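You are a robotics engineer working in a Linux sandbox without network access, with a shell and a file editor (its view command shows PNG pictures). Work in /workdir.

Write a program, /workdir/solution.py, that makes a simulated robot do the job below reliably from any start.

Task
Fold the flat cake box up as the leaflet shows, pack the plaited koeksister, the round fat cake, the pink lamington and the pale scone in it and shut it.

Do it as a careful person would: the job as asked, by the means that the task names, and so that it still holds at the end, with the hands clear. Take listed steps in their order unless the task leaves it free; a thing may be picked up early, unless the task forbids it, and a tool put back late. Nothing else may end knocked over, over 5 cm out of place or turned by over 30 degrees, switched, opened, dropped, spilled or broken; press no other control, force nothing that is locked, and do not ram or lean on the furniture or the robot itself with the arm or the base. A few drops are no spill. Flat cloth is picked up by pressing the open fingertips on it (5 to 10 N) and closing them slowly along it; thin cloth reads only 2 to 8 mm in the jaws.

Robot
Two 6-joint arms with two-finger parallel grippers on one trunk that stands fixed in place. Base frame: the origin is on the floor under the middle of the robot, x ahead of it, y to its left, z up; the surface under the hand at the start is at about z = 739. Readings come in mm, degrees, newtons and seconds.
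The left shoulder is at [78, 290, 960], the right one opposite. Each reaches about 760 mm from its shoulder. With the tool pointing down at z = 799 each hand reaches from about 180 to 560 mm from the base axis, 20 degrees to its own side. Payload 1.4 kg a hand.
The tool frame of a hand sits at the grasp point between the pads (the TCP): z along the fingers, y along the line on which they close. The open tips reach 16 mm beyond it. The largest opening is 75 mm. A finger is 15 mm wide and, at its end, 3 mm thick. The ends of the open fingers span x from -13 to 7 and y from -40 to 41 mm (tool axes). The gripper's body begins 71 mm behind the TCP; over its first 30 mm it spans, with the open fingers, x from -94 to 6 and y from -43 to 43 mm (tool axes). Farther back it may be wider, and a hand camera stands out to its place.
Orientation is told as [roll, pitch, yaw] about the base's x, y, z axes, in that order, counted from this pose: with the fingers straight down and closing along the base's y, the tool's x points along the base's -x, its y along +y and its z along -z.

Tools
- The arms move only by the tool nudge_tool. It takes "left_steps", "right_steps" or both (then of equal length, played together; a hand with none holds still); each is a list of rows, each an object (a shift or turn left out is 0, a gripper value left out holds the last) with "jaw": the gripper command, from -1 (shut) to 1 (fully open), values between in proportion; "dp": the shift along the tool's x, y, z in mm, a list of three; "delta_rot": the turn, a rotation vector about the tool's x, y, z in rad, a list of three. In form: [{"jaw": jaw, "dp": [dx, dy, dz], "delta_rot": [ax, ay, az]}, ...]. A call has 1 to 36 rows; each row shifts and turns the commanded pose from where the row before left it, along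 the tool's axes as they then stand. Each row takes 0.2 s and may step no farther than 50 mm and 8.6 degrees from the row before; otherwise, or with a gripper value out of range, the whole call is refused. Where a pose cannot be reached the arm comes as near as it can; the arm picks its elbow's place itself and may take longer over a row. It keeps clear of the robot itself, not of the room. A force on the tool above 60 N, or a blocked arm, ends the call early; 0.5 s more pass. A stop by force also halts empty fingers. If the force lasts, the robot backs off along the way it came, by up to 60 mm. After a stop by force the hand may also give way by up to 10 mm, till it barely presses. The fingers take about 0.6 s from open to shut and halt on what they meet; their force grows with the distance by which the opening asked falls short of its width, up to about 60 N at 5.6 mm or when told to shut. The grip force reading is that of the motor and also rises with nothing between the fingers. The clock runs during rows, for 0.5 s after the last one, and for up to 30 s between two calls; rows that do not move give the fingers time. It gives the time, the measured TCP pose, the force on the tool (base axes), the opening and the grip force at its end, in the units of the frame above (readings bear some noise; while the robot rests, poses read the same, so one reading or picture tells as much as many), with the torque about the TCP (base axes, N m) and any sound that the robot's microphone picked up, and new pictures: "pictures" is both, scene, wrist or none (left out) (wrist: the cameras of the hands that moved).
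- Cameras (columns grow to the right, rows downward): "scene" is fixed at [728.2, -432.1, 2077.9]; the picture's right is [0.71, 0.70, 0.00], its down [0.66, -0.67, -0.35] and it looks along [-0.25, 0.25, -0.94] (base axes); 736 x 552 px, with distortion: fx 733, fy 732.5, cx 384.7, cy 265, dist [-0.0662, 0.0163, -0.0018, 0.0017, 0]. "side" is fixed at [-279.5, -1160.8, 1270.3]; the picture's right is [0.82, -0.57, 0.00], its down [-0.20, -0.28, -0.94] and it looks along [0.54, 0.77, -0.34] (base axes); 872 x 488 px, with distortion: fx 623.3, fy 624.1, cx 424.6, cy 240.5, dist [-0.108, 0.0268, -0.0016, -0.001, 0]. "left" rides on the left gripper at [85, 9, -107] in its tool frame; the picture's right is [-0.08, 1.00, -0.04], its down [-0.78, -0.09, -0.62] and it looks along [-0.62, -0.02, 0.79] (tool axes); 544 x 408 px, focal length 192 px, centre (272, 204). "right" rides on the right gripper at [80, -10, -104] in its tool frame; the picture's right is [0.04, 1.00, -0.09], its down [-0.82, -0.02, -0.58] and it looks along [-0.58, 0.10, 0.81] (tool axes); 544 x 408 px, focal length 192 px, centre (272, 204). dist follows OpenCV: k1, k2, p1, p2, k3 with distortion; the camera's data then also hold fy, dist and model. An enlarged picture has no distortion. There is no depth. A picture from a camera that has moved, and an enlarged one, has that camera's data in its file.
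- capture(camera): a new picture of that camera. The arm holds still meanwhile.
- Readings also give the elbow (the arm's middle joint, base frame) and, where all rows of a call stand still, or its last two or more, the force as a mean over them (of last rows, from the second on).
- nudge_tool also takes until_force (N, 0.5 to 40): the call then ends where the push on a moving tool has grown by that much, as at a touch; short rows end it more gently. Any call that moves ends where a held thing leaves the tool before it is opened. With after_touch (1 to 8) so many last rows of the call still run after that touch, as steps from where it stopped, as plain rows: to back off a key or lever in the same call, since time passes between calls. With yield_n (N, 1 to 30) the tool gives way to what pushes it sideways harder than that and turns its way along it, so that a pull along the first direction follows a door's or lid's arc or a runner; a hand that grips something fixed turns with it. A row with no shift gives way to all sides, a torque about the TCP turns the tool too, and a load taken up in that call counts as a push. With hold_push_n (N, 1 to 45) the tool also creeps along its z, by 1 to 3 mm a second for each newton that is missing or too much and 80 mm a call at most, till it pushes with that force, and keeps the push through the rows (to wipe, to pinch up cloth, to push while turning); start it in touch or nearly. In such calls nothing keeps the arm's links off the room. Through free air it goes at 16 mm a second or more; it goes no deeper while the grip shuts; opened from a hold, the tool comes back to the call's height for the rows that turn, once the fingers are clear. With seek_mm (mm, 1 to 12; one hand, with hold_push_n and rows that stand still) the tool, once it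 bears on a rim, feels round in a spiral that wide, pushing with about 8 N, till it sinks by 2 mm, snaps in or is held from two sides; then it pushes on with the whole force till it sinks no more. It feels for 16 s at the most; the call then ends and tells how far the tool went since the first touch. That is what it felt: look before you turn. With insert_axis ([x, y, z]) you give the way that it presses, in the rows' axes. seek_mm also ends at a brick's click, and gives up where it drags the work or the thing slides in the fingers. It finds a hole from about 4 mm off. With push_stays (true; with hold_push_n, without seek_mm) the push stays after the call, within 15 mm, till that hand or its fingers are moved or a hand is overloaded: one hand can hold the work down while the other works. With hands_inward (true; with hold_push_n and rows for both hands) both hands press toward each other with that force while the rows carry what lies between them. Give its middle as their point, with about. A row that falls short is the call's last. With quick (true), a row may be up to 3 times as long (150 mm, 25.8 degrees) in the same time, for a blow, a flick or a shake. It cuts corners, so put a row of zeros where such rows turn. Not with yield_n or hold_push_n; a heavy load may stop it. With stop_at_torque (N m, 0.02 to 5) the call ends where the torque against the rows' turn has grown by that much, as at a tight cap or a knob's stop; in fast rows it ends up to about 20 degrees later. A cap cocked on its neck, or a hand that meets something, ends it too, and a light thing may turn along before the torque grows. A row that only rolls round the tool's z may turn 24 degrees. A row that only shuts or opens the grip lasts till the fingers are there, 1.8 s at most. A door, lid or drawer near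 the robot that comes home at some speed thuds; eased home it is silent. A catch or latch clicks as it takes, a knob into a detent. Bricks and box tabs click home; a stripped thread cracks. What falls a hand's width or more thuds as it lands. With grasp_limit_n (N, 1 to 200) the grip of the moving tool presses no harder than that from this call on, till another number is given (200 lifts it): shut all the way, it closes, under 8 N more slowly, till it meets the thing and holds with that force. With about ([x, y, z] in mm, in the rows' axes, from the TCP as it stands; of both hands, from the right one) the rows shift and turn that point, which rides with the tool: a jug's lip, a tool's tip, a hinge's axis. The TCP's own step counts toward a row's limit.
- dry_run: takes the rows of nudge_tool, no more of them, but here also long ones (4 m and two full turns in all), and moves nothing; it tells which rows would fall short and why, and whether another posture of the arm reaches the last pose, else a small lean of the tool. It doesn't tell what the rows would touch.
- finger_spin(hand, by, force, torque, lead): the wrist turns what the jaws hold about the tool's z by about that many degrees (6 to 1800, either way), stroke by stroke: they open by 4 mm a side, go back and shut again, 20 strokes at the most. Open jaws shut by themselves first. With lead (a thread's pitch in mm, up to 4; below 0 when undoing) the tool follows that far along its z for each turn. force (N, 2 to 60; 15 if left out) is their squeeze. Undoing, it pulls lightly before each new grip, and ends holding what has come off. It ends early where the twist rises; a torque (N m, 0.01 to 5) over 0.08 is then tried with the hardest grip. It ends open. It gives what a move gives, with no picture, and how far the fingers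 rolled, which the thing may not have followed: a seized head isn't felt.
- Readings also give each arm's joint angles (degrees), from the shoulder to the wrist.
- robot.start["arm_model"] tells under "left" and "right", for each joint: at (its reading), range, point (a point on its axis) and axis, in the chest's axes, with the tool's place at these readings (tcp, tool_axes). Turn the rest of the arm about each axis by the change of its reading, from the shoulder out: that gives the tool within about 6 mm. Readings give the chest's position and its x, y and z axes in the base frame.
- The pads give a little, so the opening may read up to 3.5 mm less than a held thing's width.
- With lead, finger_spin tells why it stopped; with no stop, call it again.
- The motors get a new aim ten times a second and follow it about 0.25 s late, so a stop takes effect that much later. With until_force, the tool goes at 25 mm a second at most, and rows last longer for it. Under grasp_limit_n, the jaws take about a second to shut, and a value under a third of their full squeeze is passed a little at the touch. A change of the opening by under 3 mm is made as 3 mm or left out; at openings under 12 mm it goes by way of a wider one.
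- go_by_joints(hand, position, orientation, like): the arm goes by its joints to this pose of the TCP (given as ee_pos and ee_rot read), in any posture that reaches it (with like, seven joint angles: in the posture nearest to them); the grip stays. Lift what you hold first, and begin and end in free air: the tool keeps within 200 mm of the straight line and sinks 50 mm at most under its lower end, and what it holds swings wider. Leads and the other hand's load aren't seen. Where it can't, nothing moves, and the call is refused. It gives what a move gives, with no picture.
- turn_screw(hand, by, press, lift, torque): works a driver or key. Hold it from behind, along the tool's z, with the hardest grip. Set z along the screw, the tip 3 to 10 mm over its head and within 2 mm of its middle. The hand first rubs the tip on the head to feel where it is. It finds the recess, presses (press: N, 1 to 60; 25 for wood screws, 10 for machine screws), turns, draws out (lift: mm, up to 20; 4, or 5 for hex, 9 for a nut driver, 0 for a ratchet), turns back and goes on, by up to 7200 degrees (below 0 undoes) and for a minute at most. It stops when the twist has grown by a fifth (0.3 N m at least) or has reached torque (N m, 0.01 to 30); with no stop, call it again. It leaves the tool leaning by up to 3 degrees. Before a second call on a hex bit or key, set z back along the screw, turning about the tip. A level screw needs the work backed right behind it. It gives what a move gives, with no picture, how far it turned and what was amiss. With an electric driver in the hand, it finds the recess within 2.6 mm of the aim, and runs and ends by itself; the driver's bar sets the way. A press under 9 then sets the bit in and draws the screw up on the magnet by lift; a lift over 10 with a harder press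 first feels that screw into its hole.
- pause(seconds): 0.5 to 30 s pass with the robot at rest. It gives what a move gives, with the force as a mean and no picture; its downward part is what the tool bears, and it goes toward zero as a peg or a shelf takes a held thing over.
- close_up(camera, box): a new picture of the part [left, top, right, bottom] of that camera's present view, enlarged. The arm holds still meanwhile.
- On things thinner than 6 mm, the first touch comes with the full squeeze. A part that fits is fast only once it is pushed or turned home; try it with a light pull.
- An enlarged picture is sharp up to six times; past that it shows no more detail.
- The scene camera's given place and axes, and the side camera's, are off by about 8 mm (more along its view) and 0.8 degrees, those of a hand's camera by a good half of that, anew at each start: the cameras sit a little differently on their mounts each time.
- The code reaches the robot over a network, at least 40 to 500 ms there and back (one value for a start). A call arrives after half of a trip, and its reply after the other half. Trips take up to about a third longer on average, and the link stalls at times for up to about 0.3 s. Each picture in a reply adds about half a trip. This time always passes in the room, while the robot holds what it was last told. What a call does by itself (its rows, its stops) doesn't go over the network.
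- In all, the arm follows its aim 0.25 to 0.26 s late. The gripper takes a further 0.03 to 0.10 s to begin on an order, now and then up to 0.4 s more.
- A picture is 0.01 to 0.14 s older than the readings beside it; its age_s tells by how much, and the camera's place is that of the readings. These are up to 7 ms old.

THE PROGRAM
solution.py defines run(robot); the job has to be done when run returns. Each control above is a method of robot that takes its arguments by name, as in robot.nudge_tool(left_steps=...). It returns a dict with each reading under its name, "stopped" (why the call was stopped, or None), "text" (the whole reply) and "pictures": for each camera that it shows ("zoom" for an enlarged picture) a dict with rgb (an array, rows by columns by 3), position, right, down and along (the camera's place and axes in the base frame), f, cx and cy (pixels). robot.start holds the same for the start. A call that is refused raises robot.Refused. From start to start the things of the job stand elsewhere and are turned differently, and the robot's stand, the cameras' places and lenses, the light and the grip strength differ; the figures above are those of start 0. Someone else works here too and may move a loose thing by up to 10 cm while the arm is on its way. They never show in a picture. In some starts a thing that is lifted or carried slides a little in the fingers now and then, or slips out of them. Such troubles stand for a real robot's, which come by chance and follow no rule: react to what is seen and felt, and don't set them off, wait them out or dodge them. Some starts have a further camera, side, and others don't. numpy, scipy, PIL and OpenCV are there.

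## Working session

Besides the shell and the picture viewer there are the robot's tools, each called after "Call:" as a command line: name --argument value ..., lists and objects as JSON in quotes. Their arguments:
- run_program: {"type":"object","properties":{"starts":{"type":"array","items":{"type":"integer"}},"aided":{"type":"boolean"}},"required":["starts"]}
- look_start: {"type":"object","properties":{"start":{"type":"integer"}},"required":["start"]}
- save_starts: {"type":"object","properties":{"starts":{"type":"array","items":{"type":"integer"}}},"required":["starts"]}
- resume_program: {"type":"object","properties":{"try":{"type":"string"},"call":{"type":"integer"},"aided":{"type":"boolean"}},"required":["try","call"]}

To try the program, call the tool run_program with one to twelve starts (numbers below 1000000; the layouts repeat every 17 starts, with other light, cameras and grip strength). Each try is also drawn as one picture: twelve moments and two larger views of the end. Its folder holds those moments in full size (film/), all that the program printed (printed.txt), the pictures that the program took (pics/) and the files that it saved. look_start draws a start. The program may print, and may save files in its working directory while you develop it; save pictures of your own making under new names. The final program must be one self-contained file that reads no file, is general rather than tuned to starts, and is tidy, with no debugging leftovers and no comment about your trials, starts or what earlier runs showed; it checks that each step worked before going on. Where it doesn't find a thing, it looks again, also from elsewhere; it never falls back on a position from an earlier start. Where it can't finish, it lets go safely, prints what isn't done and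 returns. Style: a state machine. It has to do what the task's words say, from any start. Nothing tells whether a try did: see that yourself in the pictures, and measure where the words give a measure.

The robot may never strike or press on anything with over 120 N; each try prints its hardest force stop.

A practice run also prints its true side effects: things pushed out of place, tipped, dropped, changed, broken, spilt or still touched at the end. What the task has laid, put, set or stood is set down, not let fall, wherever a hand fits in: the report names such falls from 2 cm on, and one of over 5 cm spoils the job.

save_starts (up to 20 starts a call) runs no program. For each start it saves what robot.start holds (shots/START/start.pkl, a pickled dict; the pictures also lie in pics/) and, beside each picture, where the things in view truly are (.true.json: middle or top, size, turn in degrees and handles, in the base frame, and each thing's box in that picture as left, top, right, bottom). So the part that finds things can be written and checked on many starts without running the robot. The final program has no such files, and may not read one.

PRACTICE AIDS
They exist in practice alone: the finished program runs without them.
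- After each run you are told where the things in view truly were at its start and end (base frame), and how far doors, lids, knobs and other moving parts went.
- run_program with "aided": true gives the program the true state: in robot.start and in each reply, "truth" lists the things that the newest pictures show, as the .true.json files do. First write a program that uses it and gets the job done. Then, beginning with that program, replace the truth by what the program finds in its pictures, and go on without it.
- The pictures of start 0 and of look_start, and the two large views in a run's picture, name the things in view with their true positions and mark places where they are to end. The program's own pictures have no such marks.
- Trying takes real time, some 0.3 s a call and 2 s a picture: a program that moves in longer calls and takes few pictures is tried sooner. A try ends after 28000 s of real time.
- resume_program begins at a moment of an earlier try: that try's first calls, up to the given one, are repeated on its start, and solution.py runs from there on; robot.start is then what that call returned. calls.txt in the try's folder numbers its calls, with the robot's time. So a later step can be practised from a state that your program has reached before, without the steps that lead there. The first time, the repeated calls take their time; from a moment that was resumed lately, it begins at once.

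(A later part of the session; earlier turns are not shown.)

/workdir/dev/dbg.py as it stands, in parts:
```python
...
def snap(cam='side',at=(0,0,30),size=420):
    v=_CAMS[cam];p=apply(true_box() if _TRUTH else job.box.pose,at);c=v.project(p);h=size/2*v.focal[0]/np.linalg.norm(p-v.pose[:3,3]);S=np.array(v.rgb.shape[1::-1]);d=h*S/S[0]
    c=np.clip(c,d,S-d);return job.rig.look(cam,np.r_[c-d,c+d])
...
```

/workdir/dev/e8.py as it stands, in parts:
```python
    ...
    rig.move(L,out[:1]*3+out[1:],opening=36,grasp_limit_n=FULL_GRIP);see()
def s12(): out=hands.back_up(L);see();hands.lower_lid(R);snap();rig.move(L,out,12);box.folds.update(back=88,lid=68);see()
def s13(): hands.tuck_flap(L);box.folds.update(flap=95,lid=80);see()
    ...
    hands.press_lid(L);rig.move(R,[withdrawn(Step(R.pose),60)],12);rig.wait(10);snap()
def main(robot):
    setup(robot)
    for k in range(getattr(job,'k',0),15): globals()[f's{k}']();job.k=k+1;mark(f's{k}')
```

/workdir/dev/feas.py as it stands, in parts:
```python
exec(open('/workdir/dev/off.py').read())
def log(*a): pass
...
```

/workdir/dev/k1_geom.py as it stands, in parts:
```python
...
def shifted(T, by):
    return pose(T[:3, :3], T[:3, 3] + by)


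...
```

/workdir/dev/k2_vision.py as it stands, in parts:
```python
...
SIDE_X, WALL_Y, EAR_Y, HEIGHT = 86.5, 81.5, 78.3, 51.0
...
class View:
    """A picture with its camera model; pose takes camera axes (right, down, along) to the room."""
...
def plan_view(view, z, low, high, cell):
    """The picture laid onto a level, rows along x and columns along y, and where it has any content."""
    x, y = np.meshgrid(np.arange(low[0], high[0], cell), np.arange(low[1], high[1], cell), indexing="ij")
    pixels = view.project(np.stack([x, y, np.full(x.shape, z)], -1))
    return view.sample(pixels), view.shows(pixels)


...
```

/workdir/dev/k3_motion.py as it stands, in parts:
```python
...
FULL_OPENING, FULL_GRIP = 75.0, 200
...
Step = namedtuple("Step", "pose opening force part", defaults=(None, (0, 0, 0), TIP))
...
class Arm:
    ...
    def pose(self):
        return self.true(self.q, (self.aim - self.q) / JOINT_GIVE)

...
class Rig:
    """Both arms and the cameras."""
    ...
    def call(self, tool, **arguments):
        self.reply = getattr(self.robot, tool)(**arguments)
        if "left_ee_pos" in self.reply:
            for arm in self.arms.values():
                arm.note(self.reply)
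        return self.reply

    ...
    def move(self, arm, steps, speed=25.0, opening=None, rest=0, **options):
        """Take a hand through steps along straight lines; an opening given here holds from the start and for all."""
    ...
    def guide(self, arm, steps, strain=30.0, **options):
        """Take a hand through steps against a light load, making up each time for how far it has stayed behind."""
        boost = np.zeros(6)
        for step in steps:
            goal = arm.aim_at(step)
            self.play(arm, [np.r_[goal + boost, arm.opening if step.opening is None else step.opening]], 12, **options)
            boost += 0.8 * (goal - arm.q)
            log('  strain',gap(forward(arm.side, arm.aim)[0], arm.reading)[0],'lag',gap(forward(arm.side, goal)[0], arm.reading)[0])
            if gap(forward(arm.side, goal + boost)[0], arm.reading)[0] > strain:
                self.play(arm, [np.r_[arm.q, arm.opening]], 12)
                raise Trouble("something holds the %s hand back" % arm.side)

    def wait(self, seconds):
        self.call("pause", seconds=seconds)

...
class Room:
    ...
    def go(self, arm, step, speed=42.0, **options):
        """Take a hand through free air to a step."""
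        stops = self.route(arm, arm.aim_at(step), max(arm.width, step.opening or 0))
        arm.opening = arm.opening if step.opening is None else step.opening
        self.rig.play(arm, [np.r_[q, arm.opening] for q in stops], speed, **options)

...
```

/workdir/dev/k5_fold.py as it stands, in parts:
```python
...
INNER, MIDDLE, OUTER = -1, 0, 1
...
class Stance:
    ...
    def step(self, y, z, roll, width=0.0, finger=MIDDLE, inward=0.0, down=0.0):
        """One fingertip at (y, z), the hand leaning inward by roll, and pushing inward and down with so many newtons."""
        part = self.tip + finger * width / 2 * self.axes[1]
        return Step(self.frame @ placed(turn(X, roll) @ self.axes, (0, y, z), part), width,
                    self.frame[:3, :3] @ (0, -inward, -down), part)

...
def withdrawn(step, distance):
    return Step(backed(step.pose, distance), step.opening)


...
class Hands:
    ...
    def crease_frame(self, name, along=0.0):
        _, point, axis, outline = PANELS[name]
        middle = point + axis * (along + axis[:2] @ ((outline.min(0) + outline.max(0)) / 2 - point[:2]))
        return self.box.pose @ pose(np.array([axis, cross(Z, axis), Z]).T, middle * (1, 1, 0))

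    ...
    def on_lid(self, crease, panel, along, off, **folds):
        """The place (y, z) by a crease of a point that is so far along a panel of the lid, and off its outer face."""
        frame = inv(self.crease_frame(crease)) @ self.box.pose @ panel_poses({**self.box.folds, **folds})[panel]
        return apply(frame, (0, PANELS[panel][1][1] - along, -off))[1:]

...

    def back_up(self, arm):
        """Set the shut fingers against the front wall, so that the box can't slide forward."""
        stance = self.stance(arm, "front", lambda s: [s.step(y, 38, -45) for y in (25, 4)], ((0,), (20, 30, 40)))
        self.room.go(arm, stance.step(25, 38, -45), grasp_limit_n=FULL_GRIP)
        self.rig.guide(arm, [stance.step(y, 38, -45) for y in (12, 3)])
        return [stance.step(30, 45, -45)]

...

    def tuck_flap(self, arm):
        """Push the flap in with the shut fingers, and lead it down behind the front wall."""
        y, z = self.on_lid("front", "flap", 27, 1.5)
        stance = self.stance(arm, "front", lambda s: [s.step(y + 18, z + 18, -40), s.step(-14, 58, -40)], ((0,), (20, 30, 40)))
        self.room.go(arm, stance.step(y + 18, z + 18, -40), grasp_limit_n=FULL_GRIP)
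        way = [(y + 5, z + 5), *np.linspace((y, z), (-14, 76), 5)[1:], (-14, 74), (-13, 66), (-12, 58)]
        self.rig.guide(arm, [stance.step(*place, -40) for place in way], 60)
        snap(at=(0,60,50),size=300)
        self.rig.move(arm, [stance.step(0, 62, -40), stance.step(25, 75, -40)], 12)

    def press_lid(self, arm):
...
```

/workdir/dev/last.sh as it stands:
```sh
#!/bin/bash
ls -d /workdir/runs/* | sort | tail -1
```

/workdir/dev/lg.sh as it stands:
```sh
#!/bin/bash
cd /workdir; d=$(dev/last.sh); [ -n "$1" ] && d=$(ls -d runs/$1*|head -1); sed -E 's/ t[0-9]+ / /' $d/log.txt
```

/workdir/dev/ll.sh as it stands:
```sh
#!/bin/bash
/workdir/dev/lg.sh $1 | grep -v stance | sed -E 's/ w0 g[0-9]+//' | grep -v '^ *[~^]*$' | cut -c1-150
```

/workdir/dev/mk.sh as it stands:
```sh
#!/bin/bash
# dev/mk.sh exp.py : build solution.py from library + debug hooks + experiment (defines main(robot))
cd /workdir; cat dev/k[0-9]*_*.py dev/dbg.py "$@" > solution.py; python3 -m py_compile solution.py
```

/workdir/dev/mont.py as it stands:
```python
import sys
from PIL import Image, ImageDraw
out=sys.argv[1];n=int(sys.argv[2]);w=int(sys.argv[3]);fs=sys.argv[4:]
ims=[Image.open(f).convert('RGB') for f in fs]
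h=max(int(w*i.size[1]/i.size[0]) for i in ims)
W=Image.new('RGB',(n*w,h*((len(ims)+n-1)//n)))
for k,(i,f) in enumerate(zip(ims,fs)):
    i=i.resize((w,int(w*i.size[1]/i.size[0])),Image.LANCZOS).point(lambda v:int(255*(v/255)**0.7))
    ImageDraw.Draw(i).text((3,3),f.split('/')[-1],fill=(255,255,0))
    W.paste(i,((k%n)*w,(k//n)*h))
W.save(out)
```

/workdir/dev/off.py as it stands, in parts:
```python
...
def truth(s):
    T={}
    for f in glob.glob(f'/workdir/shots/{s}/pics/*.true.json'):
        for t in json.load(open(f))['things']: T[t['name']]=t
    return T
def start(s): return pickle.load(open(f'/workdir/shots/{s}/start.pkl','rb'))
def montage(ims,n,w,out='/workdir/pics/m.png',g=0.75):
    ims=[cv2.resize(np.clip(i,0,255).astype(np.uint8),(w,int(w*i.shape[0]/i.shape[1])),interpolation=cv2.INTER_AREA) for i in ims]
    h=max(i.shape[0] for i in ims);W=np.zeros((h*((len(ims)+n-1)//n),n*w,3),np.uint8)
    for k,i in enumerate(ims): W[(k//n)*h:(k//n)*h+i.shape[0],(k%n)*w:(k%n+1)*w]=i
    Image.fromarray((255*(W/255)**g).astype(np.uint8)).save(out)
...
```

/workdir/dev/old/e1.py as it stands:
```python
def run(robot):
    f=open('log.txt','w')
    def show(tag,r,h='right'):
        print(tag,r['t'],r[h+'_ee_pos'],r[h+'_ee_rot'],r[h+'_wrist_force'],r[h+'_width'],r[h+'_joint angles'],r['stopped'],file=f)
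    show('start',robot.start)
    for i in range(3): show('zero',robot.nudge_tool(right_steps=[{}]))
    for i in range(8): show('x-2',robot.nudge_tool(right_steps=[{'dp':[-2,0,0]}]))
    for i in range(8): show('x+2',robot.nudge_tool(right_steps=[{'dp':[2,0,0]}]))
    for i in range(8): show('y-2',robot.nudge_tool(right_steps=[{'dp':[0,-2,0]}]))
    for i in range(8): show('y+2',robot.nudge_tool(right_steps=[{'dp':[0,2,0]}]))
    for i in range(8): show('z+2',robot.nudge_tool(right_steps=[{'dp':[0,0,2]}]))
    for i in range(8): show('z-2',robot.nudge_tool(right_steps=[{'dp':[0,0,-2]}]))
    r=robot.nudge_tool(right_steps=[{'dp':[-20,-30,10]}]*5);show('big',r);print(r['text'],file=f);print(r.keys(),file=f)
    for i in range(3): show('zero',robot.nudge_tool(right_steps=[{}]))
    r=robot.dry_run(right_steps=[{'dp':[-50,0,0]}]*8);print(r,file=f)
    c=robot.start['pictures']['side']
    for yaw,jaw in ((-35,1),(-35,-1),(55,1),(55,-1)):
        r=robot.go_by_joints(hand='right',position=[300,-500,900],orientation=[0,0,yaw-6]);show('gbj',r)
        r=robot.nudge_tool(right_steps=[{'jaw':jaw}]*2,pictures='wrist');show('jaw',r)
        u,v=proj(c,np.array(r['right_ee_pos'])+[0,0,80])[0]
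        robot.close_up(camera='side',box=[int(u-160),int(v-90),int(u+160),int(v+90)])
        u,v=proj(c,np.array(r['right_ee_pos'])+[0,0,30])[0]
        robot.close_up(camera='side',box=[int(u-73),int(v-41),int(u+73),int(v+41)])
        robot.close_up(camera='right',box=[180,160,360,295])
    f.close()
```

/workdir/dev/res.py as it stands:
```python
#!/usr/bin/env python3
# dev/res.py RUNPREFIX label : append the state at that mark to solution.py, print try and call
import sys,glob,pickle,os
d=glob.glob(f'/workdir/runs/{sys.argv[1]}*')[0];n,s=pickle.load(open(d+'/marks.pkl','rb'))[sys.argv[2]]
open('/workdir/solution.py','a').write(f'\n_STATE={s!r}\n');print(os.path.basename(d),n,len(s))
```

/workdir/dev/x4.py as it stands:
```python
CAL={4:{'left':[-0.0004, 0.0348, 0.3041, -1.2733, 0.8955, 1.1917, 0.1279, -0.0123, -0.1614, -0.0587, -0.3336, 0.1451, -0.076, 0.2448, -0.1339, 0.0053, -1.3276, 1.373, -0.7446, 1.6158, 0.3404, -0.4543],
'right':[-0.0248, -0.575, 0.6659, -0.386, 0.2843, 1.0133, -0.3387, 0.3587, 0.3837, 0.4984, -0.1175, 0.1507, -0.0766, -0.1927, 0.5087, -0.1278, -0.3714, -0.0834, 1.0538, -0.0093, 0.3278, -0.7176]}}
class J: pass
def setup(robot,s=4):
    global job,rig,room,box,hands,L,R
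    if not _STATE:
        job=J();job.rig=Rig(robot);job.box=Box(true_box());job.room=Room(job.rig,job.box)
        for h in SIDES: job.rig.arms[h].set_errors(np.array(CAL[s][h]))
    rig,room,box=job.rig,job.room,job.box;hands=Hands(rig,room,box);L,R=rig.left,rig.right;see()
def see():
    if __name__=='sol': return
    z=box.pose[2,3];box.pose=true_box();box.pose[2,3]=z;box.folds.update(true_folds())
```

View /workdir/pics/m.png

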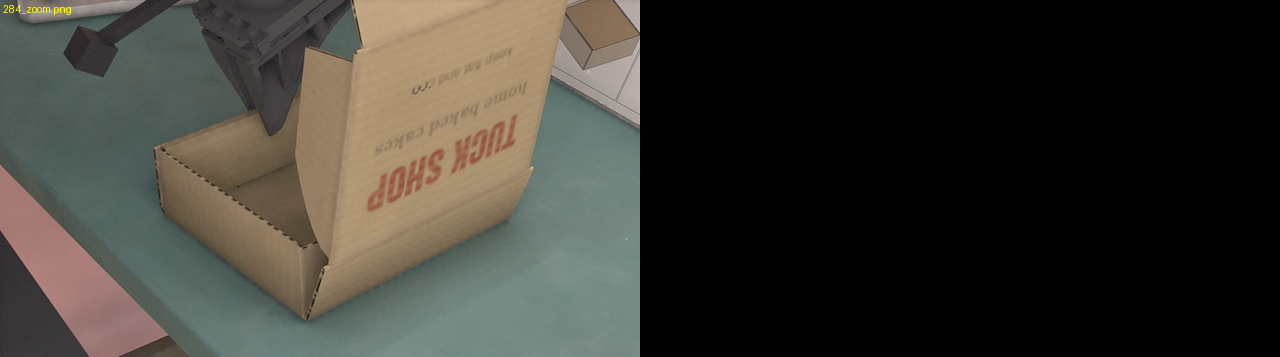

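```bash
cd /workdir && python3 - <<'E'
s=open('dev/k5_fold.py').read()
i=s.index('    def back_up');j=s.index('    def tuck_flap')
s=s[:i]+'''    def pin_front(self, arm):
        """Hold the box on the table by pressing on the top of its doubled wall, clear of the flap's way."""
        def steps(stance):
            return [stance.step(-3, HEIGHT + z, -52) for z in (25, 10, 3)] + [stance.step(-3, HEIGHT + 3, -52, down=8)]

        stance = self.stance(arm, "front", steps, ((0,), (20, 30, 10)))
        self.room.go(arm, steps(stance)[0], grasp_limit_n=FULL_GRIP)
        self.rig.move(arm, steps(stance)[1:], 10)
        return [steps(stance)[2], stance.step(10, HEIGHT + 8, -52), stance.step(40, HEIGHT + 15, -52)]

    def lower_lid(self, arm, angle=68.0):
        """Push the lid up with one fingertip and the back wall upright with the other, and roll the lid down."""
        def push(stance, back, lid, along, width=0.0, off=0.0):
            return stance.step(*self.on_lid("back", "lid", along, off, back=back, lid=lid), -66, width, INNER)

        def fork(stance, lid):
            y, z = self.on_lid("back", "lid", 62, 0, back=90, lid=lid) - (0, 36)
            return stance.step(0, 36, -np.degrees(np.arctan2(z, -y)), FULL_OPENING, OUTER)

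        now = self.box.folds["back"], self.box.folds["lid"]
        stance = self.stance(arm, "back", lambda s: [push(s, *now, 105, off=22), push(s, 65, 35, 70, 75), fork(s, 30), fork(s, angle)],
                             ((0,), (30, 20, 40)))
        self.room.go(arm, withdrawn(push(stance, *now, 105, off=22), 45), grasp_limit_n=FULL_GRIP)
        self.rig.move(arm, [push(stance, *now, 105, off=22)], 20)
        self.rig.guide(arm, [push(stance, *np.maximum(now, folds), *rest) for *folds, rest in (
            (0, 0, (100,)), (50, 3, (95,)), (60, 15, (88, 40)), (65, 30, (78, 75)), (72, 40, (68, 75)), (82, 36, (62, 75)))]
                       + [fork(stance, lid) for lid in (32, 40, 48, 55, 62, angle, angle)], 45)

'''+s[j:]
open('dev/k5_fold.py','w').write(s)
E
sed -i 's/hands.back_up/hands.pin_front/' dev/e8.py
dev/mk.sh dev/x4.py dev/e8.py; python3 dev/res.py 044 s11;  python3 dev/fake.py >/dev/null; grep -v '^#' /tmp/fake/log.txt | grep -v '^ *[~^]*$' | cut -c1-170
```

```text
044_start4 230 6752
stance front 14.0 [ 0.  81.5  0. ] [-9.4  0.  -3.4]
stance back 14.0 [  0.  -81.5   0. ] [ 8.7 -0.  -5. ]
== s12 249 cpu 0.9
stance front 1.5 [ 0.  81.5  0. ] [-9.4  0.  -3.4]
== s13 260 cpu 0.9
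stance front 2.1 [ 0.  81.5  0. ] [-9.4  0.  -3.4]
== s14 271 cpu 1.1
== end 271 cpu 1.1
```

Call:
resume_program --try "044_start4" --call 230 --aided true

```text
start 4: the program ran to its end; ended at 662 s after 41 calls; force stops 0; side effects: cake box lid is still touched; picture: runs/045_start4/film.png
truly, at the start (base frame, mm): flat cake box middle [428.0, -132.0, 735.0], turned -179.0 degrees; plaited koeksister middle [394.0, 350.0, 748.0], turned -134.0 degrees; flat cake box inside top [428.0, -134.0, 737.0], turned -179.0 degrees; round fat cake middle [446.0, 316.0, 752.0], turned 173.0 degrees; pink lamington middle [529.0, 281.0, 751.0], turned 37.0 degrees; pale scone middle [607.0, 281.0, 752.0], turned 91.0 degrees; flat cake box right front ear middle [314.0, -28.0, 735.0], turned to -0.0 degrees (shut 90.0, open 0.0); flat cake box right side middle [316.0, -135.0, 735.0], turned to 0.0 degrees (shut 90.0, open 0.0); flat cake box front wall middle [425.0, -25.0, 735.0], turned to -0.0 degrees (shut 90.0, open 0.0); flat cake box wall top middle [425.0, 4.0, 735.0], turned to -0.0 degrees (shut 90.0, open 0.0); flat cake box inner wall middle [424.0, 32.0, 735.0], turned to -0.0 degrees (shut 90.0, open 0.0); flat cake box right back ear middle [319.0, -242.0, 735.0], turned to 0.0 degrees (shut 90.0, open 0.0); flat cake box back wall middle [431.0, -239.0, 735.0], turned to -0.0 degrees (shut 90.0, open 0.0); flat cake box left front ear middle [537.0, -22.0, 735.0], turned to -0.0 degrees (shut 90.0, open 0.0); flat cake box left side middle [540.0, -129.0, 735.0], turned to 0.0 degrees (shut 90.0, open 0.0); enamel cake tray middle [509.0, 306.0, 740.0], turned -106.0 degrees
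truly, at the end (base frame, mm): flat cake box middle [401.0, -118.0, 735.0], turned -172.0 degrees; plaited koeksister middle [394.0, 350.0, 748.0], turned -134.0 degrees; flat cake box inside top [401.0, -120.0, 737.0], turned -172.0 degrees; round fat cake middle [446.0, 316.0, 752.0], turned 173.0 degrees; pink lamington middle [529.0, 281.0, 751.0], turned 37.0 degrees; pale scone middle [607.0, 281.0, 752.0], turned 91.0 degrees; flat cake box lid flap middle [391.0, -49.0, 857.0], turned to 24.8 degrees (shut 90.0, open 0.0); flat cake box lid middle [403.0, -137.0, 821.0], turned to 68.3 degrees (shut 90.0, open 0.0); flat cake box wall top middle [390.0, -41.0, 787.0], turned to 84.2 degrees (shut 90.0, open 0.0); flat cake box back wall middle [412.0, -202.0, 761.0], turned to 84.3 degrees (shut 90.0, open 0.0); flat cake box right back ear middle [354.0, -204.0, 760.0], turned to 89.5 degrees (shut 90.0, open 0.0); flat cake box inner wall middle [391.0, -44.0, 762.0], turned to 94.9 degrees (shut 90.0, open 0.0); flat cake box left lid wing middle [482.0, -114.0, 805.0], turned to 91.7 degrees (shut 90.0, open 0.0); flat cake box right lid wing middle [321.0, -136.0, 805.0], turned to 93.5 degrees (shut 90.0, open 0.0); flat cake box front wall middle [390.0, -37.0, 761.0], turned to 89.5 degrees (shut 90.0, open 0.0); flat cake box left back ear middle [469.0, -189.0, 761.0], turned to 89.2 degrees (shut 90.0, open 0.0)
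truly, parts that move: flat cake box right front ear turns from 90 (shut) to 0 (open) degrees: -0 at the start, -0 to -0 on the way, -0 at the end; flat cake box right side turns from 90 (shut) to 0 (open) degrees: 0 at the start, 0 to 91.1 on the way, 91.1 at the end; flat cake box front wall turns from 90 (shut) to 0 (open) degrees: -0 at the start, -0 to 90.5 on the way, 89.5 at the end; flat cake box wall top turns from 90 (shut) to 0 (open) degrees: -0 at the start, -0 to 86.9 on the way, 84.2 at the end; flat cake box inner wall turns from 90 (shut) to 0 (open) degrees: -0 at the start, -0 to 94.9 on the way, 94.9 at the end; flat cake box right back ear turns from 90 (shut) to 0 (open) degrees: 0 at the start, 0 to 90.7 on the way, 89.5 at the end; flat cake box back wall turns from 90 (shut) to 0 (open) degrees: -0 at the start, -0.1 to 90.5 on the way, 84.3 at the end; flat cake box left front ear turns from 90 (shut) to 0 (open) degrees: -0 at the start, -0 to -0 on the way, -0 at the end
```

```bash
cd /workdir && dev/ll.sh; python3 dev/mont.py pics/m.png 2 640 $(ls $(dev/last.sh)/pics/*zoom.png | tail -n 3)
```

```text
#231 l[5 80 78] F[0 -1 -1] |406,-134 y8 F90 T84 I95 B28 Fl57 nS91 fS90 nFE90 fFE90 nBE91 fBE91 nW94 fW92
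#232 l[5 79 57] F[0 1 11]
#233 r[-16 -271 67] F[1 -3 1]
#234 r[5 -235 50] F[4 -9 -4]
#235 r[4 -221 67] F[2 -6 -3] B30 strain 5.2 lag 5.2
#236 r[5 -178 115] F[2 -4 -4] B48 L3 strain 7.3 lag 3.4
#237 r[5 -143 116] F[3 -5 -2] w40 B65 L6 strain 6.7 lag 3.3
#238 r[3 -116 93] F[-2 3 1] w74 B78 L7 strain 6.3 lag 2.1
#239 r[6 -91 81] F[3 -5 -3] w74 B89 strain 6.9 lag 1.1
#240 r[6 -82 75] F[0 -4 2] w74 F90 B90 L14 strain 10.2 lag 3.7
#241 r[7 -69 71] F[1 -4 1] w74 L28 strain 10.6 lag 1.8
#242 r[7 -67 70] F[3 -3 -1] w74 L34 strain 12.9 lag 2.9
#243 r[7 -63 67] F[3 -3 -1] w74 L44 strain 14.4 lag 2.1
#244 r[6 -60 63] F[1 -3 0] w74 L52 strain 15.7 lag 2.0
#245 r[6 -59 61] F[-2 -1 2] w74 L58 strain 18.2 lag 3.1
#246 r[6 -53 59] F[4 -3 -1] w74 L66 strain 17.9 lag 0.7
#247 r[5 -53 61] F[1 -2 -1] w74 L65 strain 17.2 lag 0.9
#249 l[6 120 67] F[2 -2 -2] |404,-131 y8 F90 L63
== s12 249 cpu 0.9
#250 l[6 96 129] F[2 0 2] |402,-127 y8
#251 l[7 83 116] F[-2 4 2] strain 1.3 lag 1.3
#252 l[6 76 103] F[-3 4 1] |403,-129 y8 Fl73 strain 1.4 lag 0.5
#253 l[6 73 95] F[5 -2 0] L66 Fl84 strain 2.0 lag 1.2
#254 l[6 73 84] F[4 -1 0] L69 Fl92 strain 4.5 lag 3.2
#255 l[6 72 73] F[-5 9 4] L73 Fl98 strain 9.5 lag 6.2
#256 l[6 70 73] F[-2 6 1] Fl102 strain 11.7 lag 3.5
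#257 l[6 69 66] F[-6 8 3] B89 L76 Fl105 strain 12.1 lag 1.1
#258 l[6 69 57] F[0 3 2] L80 strain 12.9 lag 2.0
#260 l[6 103 76] F[4 -6 -4] |402,-126 y8 B85 L69 Fl64 fBE90
== s13 260 cpu 1.0
#261 l[7 45 119] F[-2 4 1] |402,-125 y8
#262 l[6 48 88] F[5 -6 2] |402,-126 y8 B86 L80
#263 l[6 50 75] F[-1 0 2] |402,-127 y8 L85 Fl59
#264 l[6 51 68] F[0 -1 4] L87 Fl45 nBE90
#265 l[6 51 65] F[0 1 4] B87 L89 Fl36
#266 l[7 50 60] F[2 -1 11] L91 Fl3
#267 l[6 49 64] F[-2 5 -1] L89 Fl25
#268 l[6 38 122] F[0 1 -2] |401,-118 y8 B84 L68
#269 r[-24 -98 101] F[5 -1 -3] w74
#270 t662
== s14 271 cpu 1.3
== end 271 cpu 1.3
```

View /workdir/pics/m.png

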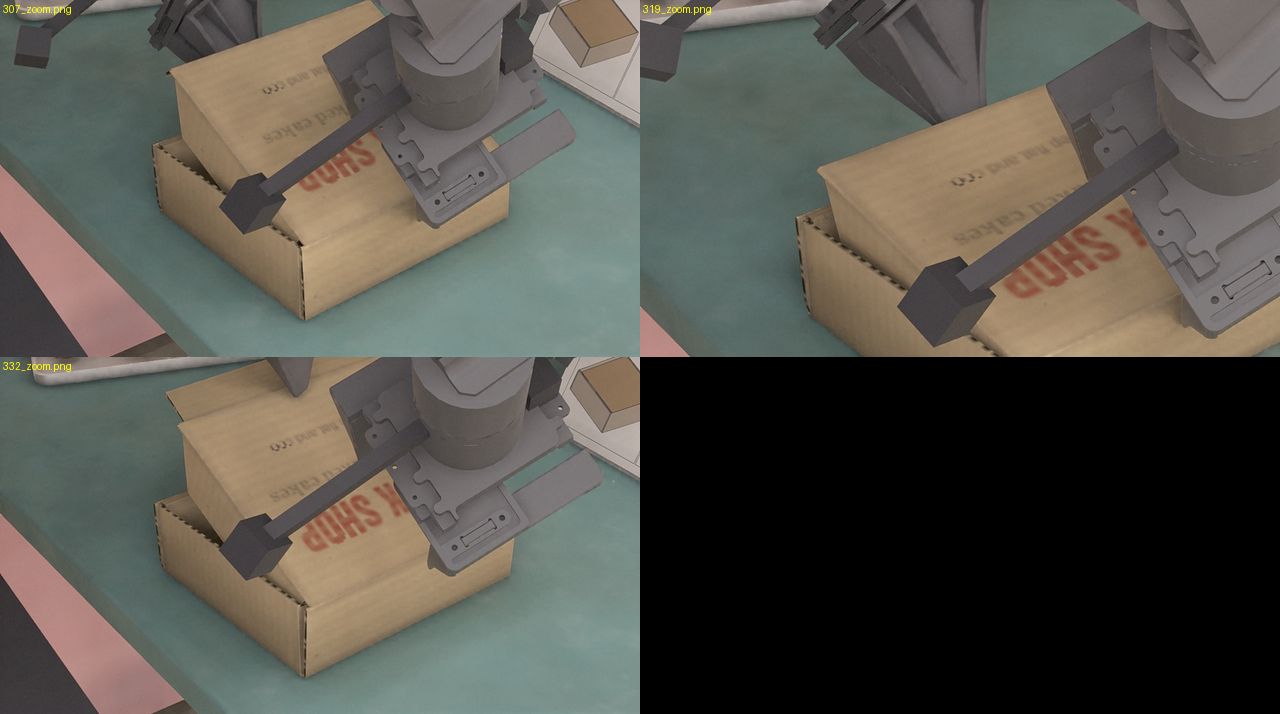

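```bash
cd /workdir && python3 - <<'E'
s=open('dev/k5_fold.py').read()
s=s.replace('''angle, angle)], 45)
''','''angle, angle)], 45)
        return stance

    def roll_lid(self, arm, stance, lids):
        def fork(stance, lid):
            y, z = self.on_lid("back", "lid", 68, 0, back=90, lid=lid) - (0, 36)
            return stance.step(0, 36, -np.degrees(np.arctan2(z, -y)), FULL_OPENING, OUTER)

        self.rig.guide(arm, [fork(stance, lid) for lid in lids], 45)
''')
s=s.replace('''        snap(at=(0,60,50),size=300)
        self.rig.move(arm, [stance.step(0, 62, -40), stance.step(25, 75, -40)], 12)
''','''        return [stance.step(*place, -40) for place in ((-8, 58), (-3, 58), (5, 59), (25, 66))]
''')
open('dev/k5_fold.py','w').write(s)
s=open('dev/k3_motion.py').read()
s=s.replace('''        boost = np.zeros(6)
        for step in steps:
            goal''','''        boost = arm.aim - arm.q
        for step in steps:
            goal''')
open('dev/k3_motion.py','w').write(s)
s=open('dev/e8.py').read()
i=s.index('def s12');j=s.index('def main')
s=s[:i]+'''def s12(): out=hands.pin_front(L);see();job.st=hands.lower_lid(R);rig.move(L,out,12);box.folds.update(back=88,lid=68);see()
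def s13():
    out=hands.tuck_flap(L);box.folds.update(flap=95,lid=80);see()
    job.st.frame=hands.crease_frame('back')
    hands.roll_lid(R,job.st,(74,79,82));rig.guide(L,out,60);snap();hands.roll_lid(R,job.st,(85,88,91,93));rig.wait(4)
def s14():
    T=R.pose
    for d in (0,5,15,40,100): rig.move(R,[Step(shifted(T,(0,-0.4*d,d)))],12)
    rig.wait(20);snap()
'''+s[j:]
open('dev/e8.py','w').write(s)
E
dev/mk.sh dev/x4.py dev/e8.py; python3 dev/res.py 044 s11;  python3 dev/fake.py >/dev/null; grep -v '^#' /tmp/fake/log.txt | grep -v '^ *[~^]*$' | cut -c1-170 | tail -3
```

```text
044_start4 230 6752
== s13 270 cpu 1.1
== s14 277 cpu 1.1
== end 277 cpu 1.1
```

Call:
resume_program --try "044_start4" --call 230 --aided true

```text
start 4: the program ran to its end; ended at 676 s after 47 calls; force stops 0; side effects: none; picture: runs/046_start4/film.png
truly, at the start (base frame, mm): flat cake box middle [428.0, -132.0, 735.0], turned -179.0 degrees; plaited koeksister middle [394.0, 350.0, 748.0], turned -134.0 degrees; flat cake box inside top [428.0, -134.0, 737.0], turned -179.0 degrees; round fat cake middle [446.0, 316.0, 752.0], turned 173.0 degrees; pink lamington middle [529.0, 281.0, 751.0], turned 37.0 degrees; pale scone middle [607.0, 281.0, 752.0], turned 91.0 degrees; flat cake box right front ear middle [314.0, -28.0, 735.0], turned to -0.0 degrees (shut 90.0, open 0.0); flat cake box right side middle [316.0, -135.0, 735.0], turned to 0.0 degrees (shut 90.0, open 0.0); flat cake box front wall middle [425.0, -25.0, 735.0], turned to -0.0 degrees (shut 90.0, open 0.0); flat cake box wall top middle [425.0, 4.0, 735.0], turned to -0.0 degrees (shut 90.0, open 0.0); flat cake box inner wall middle [424.0, 32.0, 735.0], turned to -0.0 degrees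 (shut 90.0, open 0.0); flat cake box right back ear middle [319.0, -242.0, 735.0], turned to 0.0 degrees (shut 90.0, open 0.0); flat cake box back wall middle [431.0, -239.0, 735.0], turned to -0.0 degrees (shut 90.0, open 0.0); flat cake box left front ear middle [537.0, -22.0, 735.0], turned to -0.0 degrees (shut 90.0, open 0.0); flat cake box left side middle [540.0, -129.0, 735.0], turned to 0.0 degrees (shut 90.0, open 0.0); enamel cake tray middle [509.0, 306.0, 740.0], turned -106.0 degrees
truly, at the end (base frame, mm): flat cake box middle [401.0, -124.0, 735.0], turned -172.0 degrees; plaited koeksister middle [394.0, 350.0, 748.0], turned -134.0 degrees; flat cake box inside top [401.0, -126.0, 737.0], turned -172.0 degrees; round fat cake middle [446.0, 316.0, 752.0], turned 173.0 degrees; pink lamington middle [529.0, 281.0, 751.0], turned 37.0 degrees; pale scone middle [607.0, 281.0, 752.0], turned 91.0 degrees; flat cake box wall top middle [390.0, -47.0, 787.0], turned to 84.3 degrees (shut 90.0, open 0.0); flat cake box front wall middle [389.0, -43.0, 761.0], turned to 89.5 degrees (shut 90.0, open 0.0); flat cake box inner wall middle [390.0, -50.0, 762.0], turned to 94.9 degrees (shut 90.0, open 0.0); flat cake box lid flap middle [391.0, -55.0, 764.0], turned to 86.8 degrees (shut 90.0, open 0.0); flat cake box right front ear middle [333.0, -55.0, 760.0], turned to 89.6 degrees (shut 90.0, open 0.0); flat cake box lid middle [402.0, -131.0, 786.0], turned to 92.9 degrees (shut 90.0, open 0.0); flat cake box back wall middle [413.0, -206.0, 761.0], turned to 87.6 degrees (shut 90.0, open 0.0); flat cake box right back ear middle [355.0, -210.0, 760.0], turned to 89.5 degrees (shut 90.0, open 0.0); flat cake box left lid wing middle [482.0, -117.0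, 766.0], turned to 91.8 degrees (shut 90.0, open 0.0); flat cake box left side middle [487.0, -112.0, 761.0], turned to 89.6 degrees (shut 90.0, open 0.0)
truly, parts that move: flat cake box right front ear turns from 90 (shut) to 0 (open) degrees: -0 at the start, -0 to 90 on the way, 89.6 at the end; flat cake box right side turns from 90 (shut) to 0 (open) degrees: 0 at the start, 0 to 91.1 on the way, 91.1 at the end; flat cake box front wall turns from 90 (shut) to 0 (open) degrees: -0 at the start, -0 to 90.5 on the way, 89.5 at the end; flat cake box wall top turns from 90 (shut) to 0 (open) degrees: -0 at the start, -0 to 84.4 on the way, 84.3 at the end; flat cake box inner wall turns from 90 (shut) to 0 (open) degrees: -0 at the start, -0 to 94.9 on the way, 94.9 at the end; flat cake box right back ear turns from 90 (shut) to 0 (open) degrees: 0 at the start, 0 to 90.7 on the way, 89.5 at the end; flat cake box back wall turns from 90 (shut) to 0 (open) degrees: -0 at the start, -0 to 90.5 on the way, 87.6 at the end; flat cake box left front ear turns from 90 (shut) to 0 (open) degrees: -0 at the start, -0 to -0 on the way, -0 at the end
```

```bash
cd /workdir && dev/ll.sh | tail -n +18; python3 dev/mont.py pics/m.png 2 640 $(ls $(dev/last.sh)/pics/*zoom.png | tail -n 2)
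```

```text
#248 l[6 119 66] F[3 -4 -3] |404,-130 y8 F90 L63
== s12 248 cpu 0.8
#249 l[6 99 130] F[-3 4 0] |403,-129 y8
#250 l[5 85 115] F[-2 2 0] L62 strain 1.6 lag 1.2
#251 l[7 76 105] F[-2 3 2] |403,-130 y8 L63 Fl70 strain 1.5 lag 2.5
#252 l[7 75 95] F[0 3 2] L65 Fl81 strain 1.9 lag 0.8
#253 l[7 75 85] F[0 2 4] L69 Fl87 strain 4.0 lag 3.4
#254 l[7 73 75] F[-2 5 3] L72 Fl95 strain 7.3 lag 4.5
#255 l[6 72 73] F[-2 5 0] Fl98 strain 9.4 lag 3.2
#256 l[6 72 65] F[-2 4 3] L76 Fl100 strain 11.4 lag 2.9
#257 l[7 72 57] F[1 3 2] L79 Fl101 strain 12.6 lag 2.1
#258 r[7 -51 55] F[5 -4 -1] w74 |403,-132 y8 B87 L81 Fl95 strain 13.5 lag 2.9
#259 r[7 -49 54] F[7 -4 -2] w74 |402,-132 y8 strain 14.4 lag 1.9
#260 r[7 -48 54] F[-1 -4 4] w74 |402,-131 y8 B89 Fl96 strain 14.8 lag 1.2
#261 l[6 73 59] F[5 -4 -2] Fl94 strain 10.8 lag 3.1
#262 l[5 74 64] F[1 -1 -1] B88 strain 4.0 lag 8.0
#263 l[7 84 62] F[-5 2 2] |401,-129 y8 strain 3.4 lag 2.5
#264 l[10 105 70] F[2 -3 -2] L82 Fl94 strain 0.8 lag 3.2
#266 r[8 -49 55] F[4 -3 -1] w74 |400,-122 y8 strain 11.4 lag 6.5
#267 r[8 -49 51] F[0 -1 1] w74 B87 L88 Fl91 fBE90 strain 11.4 lag 5.0
#268 r[8 -49 51] F[-2 0 1] w75 L89 Fl90 nBE90 strain 13.1 lag 4.3
#269 r[6 -49 47] F[-5 -1 3] w75 |401,-124 y8 L93 Fl87 strain 12.7 lag 1.2
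#270 t648
== s13 270 cpu 1.0
#271 r[7 -52 48] F[0 0 -1] w74
#272 r[7 -55 52] F[0 0 -3] w74
#273 r[6 -59 60] F[0 1 -5] w74
#274 r[5 -68 86] F[-1 1 -2] w74
#275 r[2 -92 146] F[0 0 -1] w74
#276 t675
== s14 277 cpu 1.0
== end 277 cpu 1.0
```

View /workdir/pics/m.png

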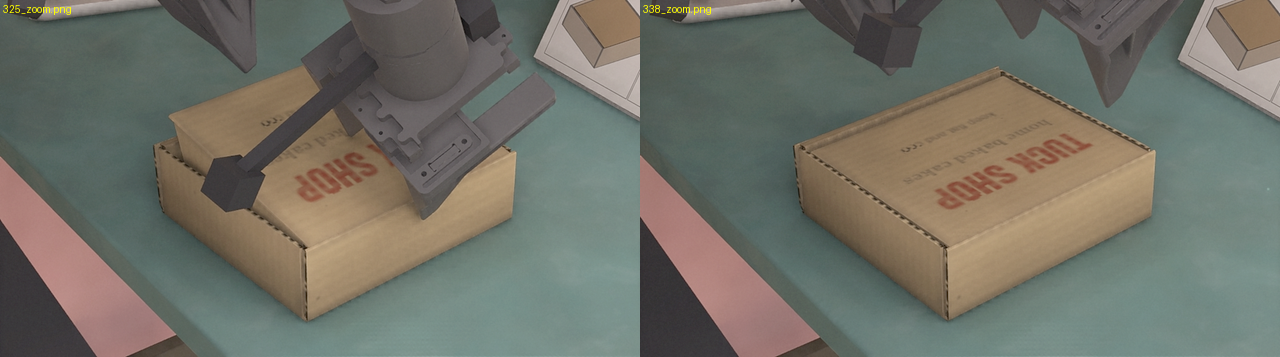

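```bash
cd /workdir
cp dev/k5_fold.py dev/old/k5_v3.py; cp dev/e8.py dev/old/e8.py
cat > /tmp/a.py <<'E'
exec(open('/workdir/dev/off.py').read())
ims=[]
for s in range(17):
    T=truth(s);st=start(s);v=View(st['pictures']['scene']);z=T['flat cake box']['centre'][2]-1.5
    rgb,sh=plan_view(v,z,(0,-900),(1100,700),3.0)
    im=np.ascontiguousarray(rgb[::-1,::-1]*1.3)
    f=lambda x,y:(int((700-y)/3),int((1100-x)/3))
    for x in range(200,1100,200): cv2.line(im,f(x,-900),f(x,700),(255,255,0),1)
    for y in range(-800,700,200): cv2.line(im,f(0,y),f(1100,y),(255,255,0) if y else (255,0,0),1)
    cv2.putText(im,str(s),(5,25),0,0.9,(255,255,255),2);ims.append(im)
    print(s,v.pose[:3,3].round(),'side' in st['pictures'],np.round(st['left_ee_pos']),np.round(st['right_ee_pos']))
print(list(T))
montage(ims,4,480)
E
python3 /tmp/a.py
```

```text
0 [ 728. -432. 2078.] True [301. 145. 994.] [ 309. -126.  950.]
1 [ 662. -356. 1803.] True [270.  31. 962.] [ 313. -240.  988.]
2 [ 292. -503. 1866.] True [288. 419. 955.] [ 333. -212.  956.]
3 [ 603.  -59. 1914.] True [267. 454. 948.] [ 361. -216.  950.]
4 [ 473. -211. 1807.] True [ 276.  283. 1020.] [271. -36. 944.]
5 [ 442. -275. 1876.] True [284. 428. 997.] [ 340. -199.  952.]
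6 [ 288. -308. 1835.] True [306. 130. 961.] [ 304. -136. 1012.]
7 [ 555.   58. 1847.] True [329. 220. 976.] [324. -81. 953.]
8 [ 283. -229. 1922.] True [277. 444. 976.] [ 304. -137. 1012.]
9 [  -4.  349. 2111.] True [261. 464. 947.] [ 359. -161.  947.]
10 [ 230. -438. 1831.] True [ 306.  132. 1008.] [ 299. -150.  987.]
11 [ 728.  -87. 1826.] True [225. 503. 952.] [321. -92. 953.]
12 [ 290.  181. 1781.] True [335. 210. 990.] [322. -88. 945.]
13 [ 651. -136. 1796.] True [312. 242. 974.] [267. -57. 994.]
14 [ 255.  -78. 1813.] True [292. 265. 999.] [271. -24. 961.]
15 [ 210. -198. 1831.] True [331. 216. 960.] [ 259.  -90. 1009.]
16 [ 148. -383. 1766.] True [338. 205. 978.] [264. -67. 997.]
['flat cake box', 'plaited koeksister', 'flat cake box inside', 'round fat cake', 'pink lamington', 'pale scone', 'enamel cake tray', 'flat cake box right front ear', 'flat cake box right side', 'flat cake box front wall', 'flat cake box right back ear', 'flat cake box wall top', 'flat cake box inner wall', 'flat cake box back wall', 'flat cake box right lid wing', 'flat cake box left front ear']
```

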